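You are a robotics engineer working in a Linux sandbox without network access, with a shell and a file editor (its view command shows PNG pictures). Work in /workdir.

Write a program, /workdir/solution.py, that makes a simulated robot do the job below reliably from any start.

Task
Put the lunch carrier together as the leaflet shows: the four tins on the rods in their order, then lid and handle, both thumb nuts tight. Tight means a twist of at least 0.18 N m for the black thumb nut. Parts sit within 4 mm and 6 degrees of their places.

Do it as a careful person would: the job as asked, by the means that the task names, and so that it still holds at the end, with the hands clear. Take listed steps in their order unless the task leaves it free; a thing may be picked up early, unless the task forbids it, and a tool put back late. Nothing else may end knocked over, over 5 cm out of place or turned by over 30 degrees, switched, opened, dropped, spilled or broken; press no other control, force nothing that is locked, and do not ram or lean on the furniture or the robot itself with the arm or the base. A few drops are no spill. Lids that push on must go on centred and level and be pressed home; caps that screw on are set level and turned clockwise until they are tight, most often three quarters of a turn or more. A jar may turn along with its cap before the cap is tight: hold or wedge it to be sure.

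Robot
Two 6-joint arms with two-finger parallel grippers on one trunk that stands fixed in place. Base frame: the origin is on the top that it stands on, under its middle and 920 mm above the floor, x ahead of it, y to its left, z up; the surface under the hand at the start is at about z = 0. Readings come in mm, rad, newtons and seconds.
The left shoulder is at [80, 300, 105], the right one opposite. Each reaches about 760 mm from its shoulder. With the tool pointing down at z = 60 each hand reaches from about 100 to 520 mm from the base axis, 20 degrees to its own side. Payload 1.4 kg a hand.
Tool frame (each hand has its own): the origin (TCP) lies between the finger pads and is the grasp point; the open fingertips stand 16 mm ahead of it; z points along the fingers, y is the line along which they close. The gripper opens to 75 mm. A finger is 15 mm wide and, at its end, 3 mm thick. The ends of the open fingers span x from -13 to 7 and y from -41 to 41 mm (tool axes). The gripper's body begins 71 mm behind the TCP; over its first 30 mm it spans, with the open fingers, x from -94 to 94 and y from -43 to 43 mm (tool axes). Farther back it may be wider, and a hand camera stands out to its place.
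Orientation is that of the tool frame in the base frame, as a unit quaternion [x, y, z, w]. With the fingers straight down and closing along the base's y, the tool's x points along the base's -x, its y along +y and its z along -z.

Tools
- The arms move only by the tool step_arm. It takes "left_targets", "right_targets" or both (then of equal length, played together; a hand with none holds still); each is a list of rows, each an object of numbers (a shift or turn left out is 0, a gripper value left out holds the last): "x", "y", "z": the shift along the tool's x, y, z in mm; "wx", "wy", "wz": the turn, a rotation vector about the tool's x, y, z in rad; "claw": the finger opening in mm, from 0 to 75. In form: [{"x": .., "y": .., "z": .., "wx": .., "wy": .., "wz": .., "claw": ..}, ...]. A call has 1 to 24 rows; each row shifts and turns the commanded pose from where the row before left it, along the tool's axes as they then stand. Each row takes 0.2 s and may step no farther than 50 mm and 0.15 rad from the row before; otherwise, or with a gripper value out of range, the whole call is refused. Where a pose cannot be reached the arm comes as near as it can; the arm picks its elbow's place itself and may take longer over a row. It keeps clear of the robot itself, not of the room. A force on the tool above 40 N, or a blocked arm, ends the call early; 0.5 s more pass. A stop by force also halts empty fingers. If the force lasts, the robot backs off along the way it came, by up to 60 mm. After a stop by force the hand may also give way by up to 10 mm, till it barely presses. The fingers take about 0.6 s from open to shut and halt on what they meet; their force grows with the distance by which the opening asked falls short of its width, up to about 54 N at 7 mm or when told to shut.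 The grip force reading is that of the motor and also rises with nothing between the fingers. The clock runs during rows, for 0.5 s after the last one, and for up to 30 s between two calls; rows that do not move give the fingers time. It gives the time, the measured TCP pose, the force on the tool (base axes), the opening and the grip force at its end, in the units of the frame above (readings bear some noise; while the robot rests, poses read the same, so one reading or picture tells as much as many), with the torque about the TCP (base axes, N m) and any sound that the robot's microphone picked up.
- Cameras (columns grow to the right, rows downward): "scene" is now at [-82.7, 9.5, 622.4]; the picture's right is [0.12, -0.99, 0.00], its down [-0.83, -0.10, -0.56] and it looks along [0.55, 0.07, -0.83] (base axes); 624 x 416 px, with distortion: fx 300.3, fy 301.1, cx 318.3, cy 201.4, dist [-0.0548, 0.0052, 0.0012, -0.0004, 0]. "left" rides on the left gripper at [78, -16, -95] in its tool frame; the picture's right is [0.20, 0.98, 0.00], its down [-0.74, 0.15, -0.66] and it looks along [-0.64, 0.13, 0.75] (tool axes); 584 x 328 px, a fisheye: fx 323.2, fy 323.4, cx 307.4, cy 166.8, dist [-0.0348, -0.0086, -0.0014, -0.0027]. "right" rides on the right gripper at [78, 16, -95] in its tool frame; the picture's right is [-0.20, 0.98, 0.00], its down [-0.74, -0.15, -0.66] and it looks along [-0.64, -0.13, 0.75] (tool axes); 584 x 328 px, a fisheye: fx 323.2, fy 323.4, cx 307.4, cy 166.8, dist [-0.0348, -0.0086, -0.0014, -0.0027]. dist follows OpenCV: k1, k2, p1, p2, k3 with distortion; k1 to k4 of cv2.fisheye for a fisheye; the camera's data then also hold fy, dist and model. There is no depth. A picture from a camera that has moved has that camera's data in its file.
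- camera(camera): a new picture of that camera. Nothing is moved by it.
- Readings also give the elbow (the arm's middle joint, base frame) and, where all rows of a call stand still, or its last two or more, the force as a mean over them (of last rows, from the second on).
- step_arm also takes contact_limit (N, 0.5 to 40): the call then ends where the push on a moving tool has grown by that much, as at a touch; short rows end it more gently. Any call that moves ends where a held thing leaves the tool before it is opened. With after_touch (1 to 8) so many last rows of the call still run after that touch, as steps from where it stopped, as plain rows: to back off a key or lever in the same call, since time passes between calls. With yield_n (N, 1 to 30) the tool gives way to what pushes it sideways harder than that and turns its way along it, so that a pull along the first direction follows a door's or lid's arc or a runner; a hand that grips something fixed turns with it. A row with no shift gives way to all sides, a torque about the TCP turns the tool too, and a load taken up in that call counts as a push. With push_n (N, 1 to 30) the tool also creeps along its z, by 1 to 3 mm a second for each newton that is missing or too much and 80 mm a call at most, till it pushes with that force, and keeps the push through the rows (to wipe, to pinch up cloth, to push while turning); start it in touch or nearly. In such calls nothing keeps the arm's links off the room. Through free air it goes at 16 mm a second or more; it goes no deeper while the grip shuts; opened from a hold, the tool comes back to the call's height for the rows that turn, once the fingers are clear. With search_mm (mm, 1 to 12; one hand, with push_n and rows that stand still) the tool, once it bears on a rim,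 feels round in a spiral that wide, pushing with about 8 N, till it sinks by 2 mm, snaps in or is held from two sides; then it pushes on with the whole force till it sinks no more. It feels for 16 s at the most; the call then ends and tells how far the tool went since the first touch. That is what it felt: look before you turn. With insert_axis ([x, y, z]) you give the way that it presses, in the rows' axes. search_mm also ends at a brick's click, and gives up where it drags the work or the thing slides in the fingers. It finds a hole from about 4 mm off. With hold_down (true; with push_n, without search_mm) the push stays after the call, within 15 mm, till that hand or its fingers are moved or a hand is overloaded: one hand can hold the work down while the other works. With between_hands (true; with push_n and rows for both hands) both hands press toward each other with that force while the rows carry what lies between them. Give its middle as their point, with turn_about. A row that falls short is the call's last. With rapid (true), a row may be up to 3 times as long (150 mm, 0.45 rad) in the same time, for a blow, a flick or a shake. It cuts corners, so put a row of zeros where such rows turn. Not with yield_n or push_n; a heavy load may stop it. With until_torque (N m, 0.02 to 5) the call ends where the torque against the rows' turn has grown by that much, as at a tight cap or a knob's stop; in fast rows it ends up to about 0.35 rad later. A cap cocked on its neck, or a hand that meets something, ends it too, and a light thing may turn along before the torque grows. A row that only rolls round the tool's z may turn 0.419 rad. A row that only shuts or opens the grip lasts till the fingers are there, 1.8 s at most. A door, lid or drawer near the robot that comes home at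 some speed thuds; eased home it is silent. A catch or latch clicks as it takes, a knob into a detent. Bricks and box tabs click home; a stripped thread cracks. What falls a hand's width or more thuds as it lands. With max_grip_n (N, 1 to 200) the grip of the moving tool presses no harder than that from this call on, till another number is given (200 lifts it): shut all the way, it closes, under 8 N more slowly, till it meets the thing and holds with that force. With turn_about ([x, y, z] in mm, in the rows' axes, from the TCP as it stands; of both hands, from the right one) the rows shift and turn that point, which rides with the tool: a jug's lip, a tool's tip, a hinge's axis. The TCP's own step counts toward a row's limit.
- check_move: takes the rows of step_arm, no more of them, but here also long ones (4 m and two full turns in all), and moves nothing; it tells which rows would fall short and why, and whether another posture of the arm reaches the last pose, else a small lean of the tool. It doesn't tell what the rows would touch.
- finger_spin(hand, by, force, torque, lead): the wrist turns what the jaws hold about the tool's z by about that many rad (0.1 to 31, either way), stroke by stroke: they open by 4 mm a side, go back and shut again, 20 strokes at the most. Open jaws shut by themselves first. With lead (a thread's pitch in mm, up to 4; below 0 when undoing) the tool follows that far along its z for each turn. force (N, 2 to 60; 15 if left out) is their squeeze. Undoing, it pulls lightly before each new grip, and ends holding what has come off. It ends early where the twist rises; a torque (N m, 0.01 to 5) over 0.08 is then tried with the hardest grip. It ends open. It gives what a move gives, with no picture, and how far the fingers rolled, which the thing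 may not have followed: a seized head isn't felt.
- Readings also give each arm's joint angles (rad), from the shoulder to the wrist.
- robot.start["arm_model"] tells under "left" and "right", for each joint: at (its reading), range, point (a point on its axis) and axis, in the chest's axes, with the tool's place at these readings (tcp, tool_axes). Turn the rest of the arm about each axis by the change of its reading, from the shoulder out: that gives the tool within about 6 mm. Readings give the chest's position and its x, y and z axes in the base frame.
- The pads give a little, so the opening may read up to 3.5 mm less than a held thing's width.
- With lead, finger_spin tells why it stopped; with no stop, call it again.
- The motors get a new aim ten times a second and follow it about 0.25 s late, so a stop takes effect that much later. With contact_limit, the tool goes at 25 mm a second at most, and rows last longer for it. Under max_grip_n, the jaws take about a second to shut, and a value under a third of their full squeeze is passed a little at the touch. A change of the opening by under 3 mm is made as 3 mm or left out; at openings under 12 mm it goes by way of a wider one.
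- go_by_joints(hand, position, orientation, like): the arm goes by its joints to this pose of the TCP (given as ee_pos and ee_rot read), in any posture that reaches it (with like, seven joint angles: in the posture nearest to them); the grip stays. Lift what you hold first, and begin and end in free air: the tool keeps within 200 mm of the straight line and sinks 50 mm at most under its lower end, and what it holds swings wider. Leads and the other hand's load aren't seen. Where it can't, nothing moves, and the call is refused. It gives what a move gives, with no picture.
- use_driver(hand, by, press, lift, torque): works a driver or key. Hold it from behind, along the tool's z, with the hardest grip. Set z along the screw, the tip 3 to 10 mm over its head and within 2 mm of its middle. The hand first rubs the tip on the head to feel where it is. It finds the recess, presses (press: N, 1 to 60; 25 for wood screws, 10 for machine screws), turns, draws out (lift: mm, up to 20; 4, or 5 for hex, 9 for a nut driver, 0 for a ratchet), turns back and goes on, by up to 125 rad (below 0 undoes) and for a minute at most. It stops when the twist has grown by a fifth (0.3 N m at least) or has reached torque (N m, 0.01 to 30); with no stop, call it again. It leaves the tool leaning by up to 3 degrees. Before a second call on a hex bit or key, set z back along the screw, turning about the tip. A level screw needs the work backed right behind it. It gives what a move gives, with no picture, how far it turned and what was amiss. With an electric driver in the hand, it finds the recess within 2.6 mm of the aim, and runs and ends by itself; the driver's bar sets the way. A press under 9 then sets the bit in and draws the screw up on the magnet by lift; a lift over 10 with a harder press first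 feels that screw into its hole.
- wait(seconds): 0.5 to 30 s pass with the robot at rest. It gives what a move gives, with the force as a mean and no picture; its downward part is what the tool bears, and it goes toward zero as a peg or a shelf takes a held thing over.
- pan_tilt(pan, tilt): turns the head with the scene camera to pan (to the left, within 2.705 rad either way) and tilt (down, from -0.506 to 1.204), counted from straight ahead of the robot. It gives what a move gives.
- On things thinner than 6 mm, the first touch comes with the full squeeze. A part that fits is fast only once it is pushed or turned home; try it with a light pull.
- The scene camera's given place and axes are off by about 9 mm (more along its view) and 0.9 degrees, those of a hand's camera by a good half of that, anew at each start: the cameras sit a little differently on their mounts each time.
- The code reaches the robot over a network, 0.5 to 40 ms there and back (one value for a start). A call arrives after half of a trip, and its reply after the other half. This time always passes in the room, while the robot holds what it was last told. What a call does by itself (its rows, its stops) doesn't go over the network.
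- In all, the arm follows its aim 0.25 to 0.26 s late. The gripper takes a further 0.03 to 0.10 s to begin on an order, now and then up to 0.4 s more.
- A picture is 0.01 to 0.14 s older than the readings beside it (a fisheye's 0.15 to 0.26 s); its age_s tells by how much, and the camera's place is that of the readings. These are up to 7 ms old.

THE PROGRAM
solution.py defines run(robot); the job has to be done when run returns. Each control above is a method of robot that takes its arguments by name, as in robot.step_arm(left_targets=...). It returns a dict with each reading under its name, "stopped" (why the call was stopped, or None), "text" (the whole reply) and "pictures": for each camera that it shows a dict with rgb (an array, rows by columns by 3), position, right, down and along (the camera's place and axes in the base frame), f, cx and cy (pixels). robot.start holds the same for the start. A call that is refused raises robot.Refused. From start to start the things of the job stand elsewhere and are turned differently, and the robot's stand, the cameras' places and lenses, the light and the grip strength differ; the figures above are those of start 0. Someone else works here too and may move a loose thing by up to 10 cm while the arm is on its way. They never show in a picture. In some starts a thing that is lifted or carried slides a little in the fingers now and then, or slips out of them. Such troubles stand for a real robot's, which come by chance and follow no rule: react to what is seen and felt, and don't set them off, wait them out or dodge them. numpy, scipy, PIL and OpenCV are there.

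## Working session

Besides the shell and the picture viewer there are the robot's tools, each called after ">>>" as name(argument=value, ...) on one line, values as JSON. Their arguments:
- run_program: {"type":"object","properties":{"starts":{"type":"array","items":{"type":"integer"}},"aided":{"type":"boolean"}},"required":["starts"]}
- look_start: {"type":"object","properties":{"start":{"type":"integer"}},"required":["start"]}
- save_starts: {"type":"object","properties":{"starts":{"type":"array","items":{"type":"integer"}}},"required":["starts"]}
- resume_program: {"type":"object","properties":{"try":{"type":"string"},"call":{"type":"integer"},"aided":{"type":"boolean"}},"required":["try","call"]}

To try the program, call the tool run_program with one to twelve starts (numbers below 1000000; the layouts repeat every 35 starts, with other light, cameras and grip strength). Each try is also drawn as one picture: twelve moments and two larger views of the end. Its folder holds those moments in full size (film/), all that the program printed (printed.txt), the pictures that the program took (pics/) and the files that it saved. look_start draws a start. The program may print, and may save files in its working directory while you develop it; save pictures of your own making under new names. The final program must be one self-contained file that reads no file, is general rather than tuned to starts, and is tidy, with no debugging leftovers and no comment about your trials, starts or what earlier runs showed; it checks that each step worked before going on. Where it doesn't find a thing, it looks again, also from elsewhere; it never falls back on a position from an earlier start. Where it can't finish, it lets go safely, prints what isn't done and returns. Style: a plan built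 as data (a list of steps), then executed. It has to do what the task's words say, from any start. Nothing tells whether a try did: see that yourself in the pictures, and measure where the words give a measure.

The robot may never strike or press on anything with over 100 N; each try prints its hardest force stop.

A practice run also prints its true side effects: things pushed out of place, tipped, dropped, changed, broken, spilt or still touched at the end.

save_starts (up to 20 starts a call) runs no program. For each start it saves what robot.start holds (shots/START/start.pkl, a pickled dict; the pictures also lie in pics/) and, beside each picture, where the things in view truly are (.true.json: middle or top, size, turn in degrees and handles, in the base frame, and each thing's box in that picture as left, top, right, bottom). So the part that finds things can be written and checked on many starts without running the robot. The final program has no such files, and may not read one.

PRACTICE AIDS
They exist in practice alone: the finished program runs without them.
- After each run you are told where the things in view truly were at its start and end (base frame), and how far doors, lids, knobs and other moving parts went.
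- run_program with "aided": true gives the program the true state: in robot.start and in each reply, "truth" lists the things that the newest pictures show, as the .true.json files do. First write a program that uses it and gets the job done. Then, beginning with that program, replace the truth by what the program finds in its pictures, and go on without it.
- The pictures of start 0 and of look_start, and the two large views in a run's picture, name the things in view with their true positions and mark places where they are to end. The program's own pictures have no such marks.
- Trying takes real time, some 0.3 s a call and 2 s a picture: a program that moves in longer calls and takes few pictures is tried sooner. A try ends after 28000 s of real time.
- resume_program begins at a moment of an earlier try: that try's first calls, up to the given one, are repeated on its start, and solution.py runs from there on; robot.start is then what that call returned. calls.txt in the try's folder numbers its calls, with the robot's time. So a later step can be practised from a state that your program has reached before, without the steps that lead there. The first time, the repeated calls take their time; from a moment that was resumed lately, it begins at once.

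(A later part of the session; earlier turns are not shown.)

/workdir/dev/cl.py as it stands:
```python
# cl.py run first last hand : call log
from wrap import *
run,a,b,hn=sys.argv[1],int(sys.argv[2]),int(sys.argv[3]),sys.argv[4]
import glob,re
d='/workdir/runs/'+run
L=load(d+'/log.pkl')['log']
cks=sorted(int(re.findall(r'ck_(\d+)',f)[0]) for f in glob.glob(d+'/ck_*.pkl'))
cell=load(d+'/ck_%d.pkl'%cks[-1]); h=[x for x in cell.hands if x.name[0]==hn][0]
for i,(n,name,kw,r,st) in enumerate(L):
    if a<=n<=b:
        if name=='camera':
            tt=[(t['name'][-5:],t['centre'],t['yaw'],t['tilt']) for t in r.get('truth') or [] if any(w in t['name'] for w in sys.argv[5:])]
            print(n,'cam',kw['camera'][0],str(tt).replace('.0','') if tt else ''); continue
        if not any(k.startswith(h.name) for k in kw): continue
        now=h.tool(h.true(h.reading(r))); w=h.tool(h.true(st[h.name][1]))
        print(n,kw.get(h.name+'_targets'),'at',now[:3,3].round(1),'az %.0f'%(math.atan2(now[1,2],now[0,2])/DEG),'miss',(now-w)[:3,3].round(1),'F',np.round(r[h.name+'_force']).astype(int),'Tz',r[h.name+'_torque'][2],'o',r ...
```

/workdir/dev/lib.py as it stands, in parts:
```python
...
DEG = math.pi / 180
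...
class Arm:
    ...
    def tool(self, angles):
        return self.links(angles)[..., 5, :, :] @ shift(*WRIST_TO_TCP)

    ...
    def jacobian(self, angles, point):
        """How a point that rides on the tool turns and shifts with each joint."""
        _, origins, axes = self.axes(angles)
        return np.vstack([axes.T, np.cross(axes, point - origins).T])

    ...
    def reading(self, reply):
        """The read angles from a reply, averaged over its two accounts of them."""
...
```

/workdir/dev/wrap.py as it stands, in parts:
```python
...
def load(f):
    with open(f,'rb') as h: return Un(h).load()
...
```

```bash
cd /workdir; export OMP_NUM_THREADS=1; cat > dev/t42.py <<'E'
from wrap import *
for run,ck in(('023_start11',1129),('023_start14',817),('023_start9',1035)):
    L=load(f'runs/{run}/log.pkl')['log']; cell=load(f'runs/{run}/ck_{ck}.pkl')
    for h in cell.hands:
        D=[]; prev=None; tin=[]; fr=[]
        for i,(n,name,kw,r,st) in enumerate(L[:-1]):
            if name!='step_arm' or h.name+'_targets' not in kw: continue
            if kw[h.name+'_targets']>=24 or r['stopped']: prev=None; continue
            q=h.reading(r); T=h.tool(q); J=h.jacobian(q,T[:3,3]); tau=J[:3].T@r[h.name+'_torque']+J[3:].T@r[h.name+'_force']/1000
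            e=(q-st[h.name][0])/DEG
            if prev is not None and kw[h.name+'_targets']<8: D.append(np.r_[e-prev[0],tau-prev[1]])
            if st[h.name][4] and 'tin' in st[h.name][4] and T[2,3]>250: tin.append(r[h.name+'_force'][2])
            if not st[h.name][4]: fr.append(np.abs(tau))
            prev=e,tau
        D=np.array(D); print(run,h.name,'K Nm/deg',(D[:,:6]*D[:,6:]).sum(0)/(D[:,:6]**2).sum(0),'corr',np.array([np.corrcoef(D[:,j],D[:,6+j])[0,1] for j in range(6)]),'tin Fz %.1f'%np.mean(tin),'friction',np.median(fr,0))
E
python3 dev/t42.py
```

```text
023_start11 left K Nm/deg [-0.63  0.62 -0.3  -0.44  0.09  0.14] corr [-0.22  0.13 -0.05 -0.21  0.23  0.48] tin Fz -2.1 friction [0.31 0.45 1.07 0.59 0.11 0.1 ]
023_start11 right K Nm/deg [-0.61  0.85  0.72 -0.78  0.06  0.1 ] corr [-0.14  0.16  0.15 -0.39  0.12  0.27] tin Fz nan friction [0.37 0.43 1.11 0.63 0.13 0.11]
023_start14 left K Nm/deg [-0.3   0.42  1.33 -0.43  0.07  0.11] corr [-0.12  0.08  0.28 -0.26  0.2   0.4 ] tin Fz -3.1 friction [0.37 0.52 1.09 0.55 0.1  0.1 ]
023_start14 right K Nm/deg [ 0.18  0.05  0.56 -0.56  0.14  0.11] corr [ 0.03  0.01  0.15 -0.27  0.24  0.24] tin Fz nan friction [0.44 0.51 1.12 0.67 0.14 0.11]
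023_start9 left K Nm/deg [ 0.48  1.12  0.48 -0.24  0.04  0.15] corr [ 0.13  0.24  0.09 -0.16  0.13  0.52] tin Fz -1.6 friction [0.37 0.43 1.11 0.63 0.13 0.1 ]
023_start9 right K Nm/deg [-0.87  2.16  0.21 -0.14 -0.03  0.03] corr [-0.18  0.4   0.04 -0.09 -0.03  0.07] tin Fz nan friction [0.32 0.53 1.07 0.52 0.14 0.11]
numpy/_core/fromnumeric.py:3860: RuntimeWarning: Mean of empty slice.
  return _methods._mean(a, axis=axis, dtype=dtype,
numpy/_core/_methods.py:144: RuntimeWarning: invalid value encountered in scalar divide
  ret = ret.dtype.type(ret / rcount)
```

```bash
cd /workdir; python3 dev/cl.py 023_start1 342 352 r lid | tr -s ' ' | cut -c1-150;  python3 dev/cl.py 023_start1 406 418 r lid | tr -s ' ' | cut -c1-150; grep -E 'fit#.* lid' runs/023_start1/printed.txt | head -9 | cut -c1-150 | tr -s ' '; python3 dev/cl.py 023_start4 310 322 l 'rice' | tr -s ' ' | cut -c1-150; grep -E 'fit#.* white' runs/023_start4/printed.txt | head -9 | cut -c1-150 | tr -s ' '; for s in 1 2 4 9 11 14 18; do echo $s $(grep -E 'checkpoint.*(find|stand|put)' runs/023_start$s/printed.txt | awk '{print $3}'); done
```

```text
342 cam r [('r lid', [448, -138, 20], -87, 0)]
343 8 at [ 452.8 -138.6 39.4] az 33 miss [ 0.1 -0.4 0.6] F [0 0 2] Tz 0.07 o 40.0 
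344 2 at [ 453.1 -138.3 39.1] az 33 miss [ 0.4 -0.1 0.3] F [1 0 2] Tz 0.06 o 40.0 
345 2 at [ 452.9 -137.8 39. ] az 33 miss [0.2 0.4 0.2] F [ 3 -2 4] Tz 0.12 o 20.5 
346 8 at [ 452.3 -138.3 80.4] az 33 miss [-0.6 -0.5 -3.6] F [1 1 0] Tz 0.02 o 0.0 stopped in row 7 (right hand):
347 1 at [ 452.2 -138.3 80.2] az 33 miss [-0.2 -0.1 -0.2] F [ 2 0 -1] Tz 0.0 o 0.0 
348 2 at [ 452.4 -138.3 80.3] az 33 miss [ 0. -0. -0.1] F [ 0 0 -1] Tz -0.01 o 14.0 
349 9 at [ 430.2 -152.2 126.6] az 34 miss [-0.5 0.1 -2.3] F [ 0 1 -4] Tz -0.09 o 14.0 
350 21 at [ 210.2 -495.7 321. ] az -50 miss [-2.2 -2.1 -0.6] F [ 2 0 -3] Tz -0.02 o 14.0 
352 cam l [('r lid', [446, -139, 20], -85, 0)]
406 12 at [ 394.5 -607.2 307.6] az -13 miss [-0.6 1.5 -0.7] F [ 0 -2 3] Tz 0.02 o 20.0 
407 cam r [('r lid', [446, -139, 20], -85, 0)]
408 9 at [ 338.2 -500.4 313.2] az 13 miss [-0.4 0.1 -0.1] F [ 2 -3 3] Tz -0.07 o 20.0 
409 cam r [('r lid', [446, -139, 20], -85, 0)]
410 18 at [ 295.1 -499.6 298. ] az -18 miss [-0.1 0.8 -0.9] F [ 0 -2 0] Tz 0.01 o 20.0 
411 cam r [('r lid', [446, -139, 20], -85, 0)]
412 15 at [ 211.8 -491.7 320.2] az -49 miss [-0.6 2. -1.4] F [-1 -2 2] Tz -0.03 o 20.0 
413 21 at [ 424.6 -123. 83.5] az -25 miss [ 1.4 -1. -0.1] F [-4 -3 -2] Tz 0.09 o 40.0 
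414 cam r [('r lid', [384, -98, 20], -88, 0)]
415 1 at [ 425.6 -124.9 84. ] az -25 miss [ 1.1 -1.9 0.5] F [-4 -3 -3] Tz -0.05 o 40.0 
416 2 at [ 425.8 -124.8 83.9] az -25 miss [ 1.2 -1.8 0.4] F [-5 -4 -1] Tz 0.01 o 54.1 
417 9 at [ 396.7 -111. 129.1] az -26 miss [ 0.1 -1. 0. ] F [ 2 0 -4] Tz 0.08 o 54.1 
418 20 at [ 212.8 -494. 325.1] az -49 miss [ 0.4 -0.3 3.5] F [-1 1 -5] Tz -0.1 o 54.1 
 fit#31 [339] lid (456.2 -136.2 4.1 yaw 93.50 tilt 0.11) moved [ 0. -0.1 -0. ] [-1.3 0.3 0.2] sup 0.76 0.73 
 fit#32 [342] lid (456.3 -136.0 4.2 yaw 93.44 tilt 0.30) moved [-0. -0.2 -0.1] [0.1 0.2 0. ] sup 0.78 0.71 
 fit#34 [412] lid (456.2 -135.7 45.7 yaw 93.73 tilt 0.17) moved [0. 0. 0.3] [ 0.6 0.7 -0.1] sup 0.11 0.10 
 fit#40 [414] lid (461.3 -147.7 8.9 yaw 103.04 tilt 0.23) moved [-0.1 -0.2 7.9] [ 5.7 -10.7 4.9] sup 0.13 0.16 
 fit#42 [480] lid (477.8 -165.2 12.5 yaw 114.26 tilt 0.37) moved [-0. 0. 11.2] [ 16.2 -17. 1.8] sup 0.09 0.13 
 fit#48 [483] lid (393.0 -97.0 4.2 yaw 92.41 tilt 0.27) moved [-0.1 -0.3 -0.1] [-0.3 -1. 0.3] sup 0.74 0.63 
 fit#49 [486] lid (394.2 -96.6 4.5 yaw 92.25 tilt 0.59) moved [-0.2 -0.2 -0.2] [1.1 0.5 0.1] sup 0.76 0.54 
 fit#50 [507] lid (366.8 204.8 238.1 yaw 95.39 tilt 0.64) moved [0.5 0.6 0.4] [-0.1 0.7 0.6] sup 0.45 0.54 [-0.1 3. 21.1 -0.1 0.9 19.5]
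 fit#51 [515] lid (368.8 205.1 225.0 yaw 95.51 tilt 0.30) moved [-0.1 -0.1 0.8] [-0.3 -1.1 0.2] sup 0.47 0.59 [ 0.2 0.3 6.2 0.3 -1.3 6.2]
310 2 at [176.9 64.2 79.9] az 3 miss [ 0.5 0.4 -0. ] F [ 0 -5 1] Tz 0.08 o 21.8 
311 cam l [('e tin', [179, 123, 26], 170, 0)]
312 8 at [193.2 65.1 57.3] az 4 miss [ 0.3 0.5 -0. ] F [-1 -1 2] Tz 0.05 o 21.8 
313 2 at [192.4 64.5 56.6] az 4 miss [-0.5 -0.1 -0.7] F [0 2 0] Tz -0.03 o 21.8 
314 2 at [191.9 64.9 56.2] az 4 miss [-1. 0.3 -1.1] F [0 4 1] Tz -0.05 o 4.4 
315 8 at [191.9 68.9 98. ] az 6 miss [-0. 4. -3.2] F [ 0 0 -1] Tz 0.04 o 0.0 stopped in row 6 (left hand): 
316 1 at [191.9 68.9 98. ] az 6 miss [ 0. -0. 0.] F [0 0 0] Tz -0.01 o 0.0 
317 2 at [191.9 69. 98. ] az 6 miss [0.1 0.1 0. ] F [0 0 1] Tz 0.01 o 14.1 
318 9 at [162.4 67. 143.1] az 6 miss [ 0.6 1. -0.9] F [-1 4 -3] Tz -0.02 o 14.1 
319 23 at [217.6 484.4 310.8] az 49 miss [ 2.3 -0.7 -1.4] F [ 0 0 -1] Tz 0.05 o 14.1 
320 18 at [305.4 250.5 301.5] az -43 miss [-0.5 -0.7 0.4] F [0 0 2] Tz 0.03 o 20.0 
321 cam l [('e tin', [184, 121, 26], 166, 0)]
322 18 at [463.2 364.1 303.6] az 30 miss [-0.2 -0. -0.5] F [-4 0 -4] Tz -0.09 o 20.0 
 fit#3 [142] white tin (229.4 -190.1 4.7 yaw 77.20 tilt 0.00) moved [ 0. -0. -0.1] [ 0.2 -0.2 0.1] sup 0.74 0.64 
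 fit#16 [218] white tin (229.2 -190.1 4.7 yaw 77.22 tilt 0.00) moved [ 0. -0. 0.] [-0.3 0.1 0. ] sup 0.84 0.67 
 fit#33 [283] white tin (226.0 -185.9 3.9 yaw 75.58 tilt 0.60) moved [-0.3 -0.5 -1.6] [-3.2 4.2 -0.9] sup 0.58 0.50 
 fit#34 [286] white tin (226.0 -183.9 3.3 yaw 75.83 tilt 0.46) moved [-0. 0.4 0.3] [-0.1 2. -0.1] sup 0.58 0.50 
 fit#35 [301] white tin (186.8 129.1 1.1 yaw -0.46 tilt 0.62) moved [ 0.1 -0.6 -0. ] [3.7 5.1 1.1] sup 0.55 0.19 
 fit#36 [303] white tin (188.1 128.7 0.8 yaw -1.85 tilt 1.14) moved [ 0.1 -0.4 -1.4] [ 1.1 -0.6 -0.9] sup 0.58 0.10 
 fit#37 [308] white tin (188.3 124.2 1.1 yaw -11.17 tilt 0.67) moved [ 0.2 0.6 -9.3] [ 0. -3.8 0.2] sup 0.59 0.65 
 fit#38 [311] white tin (188.4 123.8 1.3 yaw -10.75 tilt 0.44) moved [0. 0.2 0.4] [ 0.2 -0.3 0.3] sup 0.57 0.61 
 fit#40 [381] white tin (190.6 124.3 44.2 yaw -8.13 tilt 1.38) moved [0. 0. 3.1] [ 1.3 -4.6 -0.1] sup 0.31 0.15 
1 65 65 124 184 245 336 537 685
2 64 64 124 205 310 364 480 571
4 64 218 278 499 560 659 735 811
9 64 141 221 310 367 428 508 598
11 64 64 127 211 278 338 496 576
14 64 64 125 205 299 352 436 681
18 64 64 123 208 269 323 416 478
```

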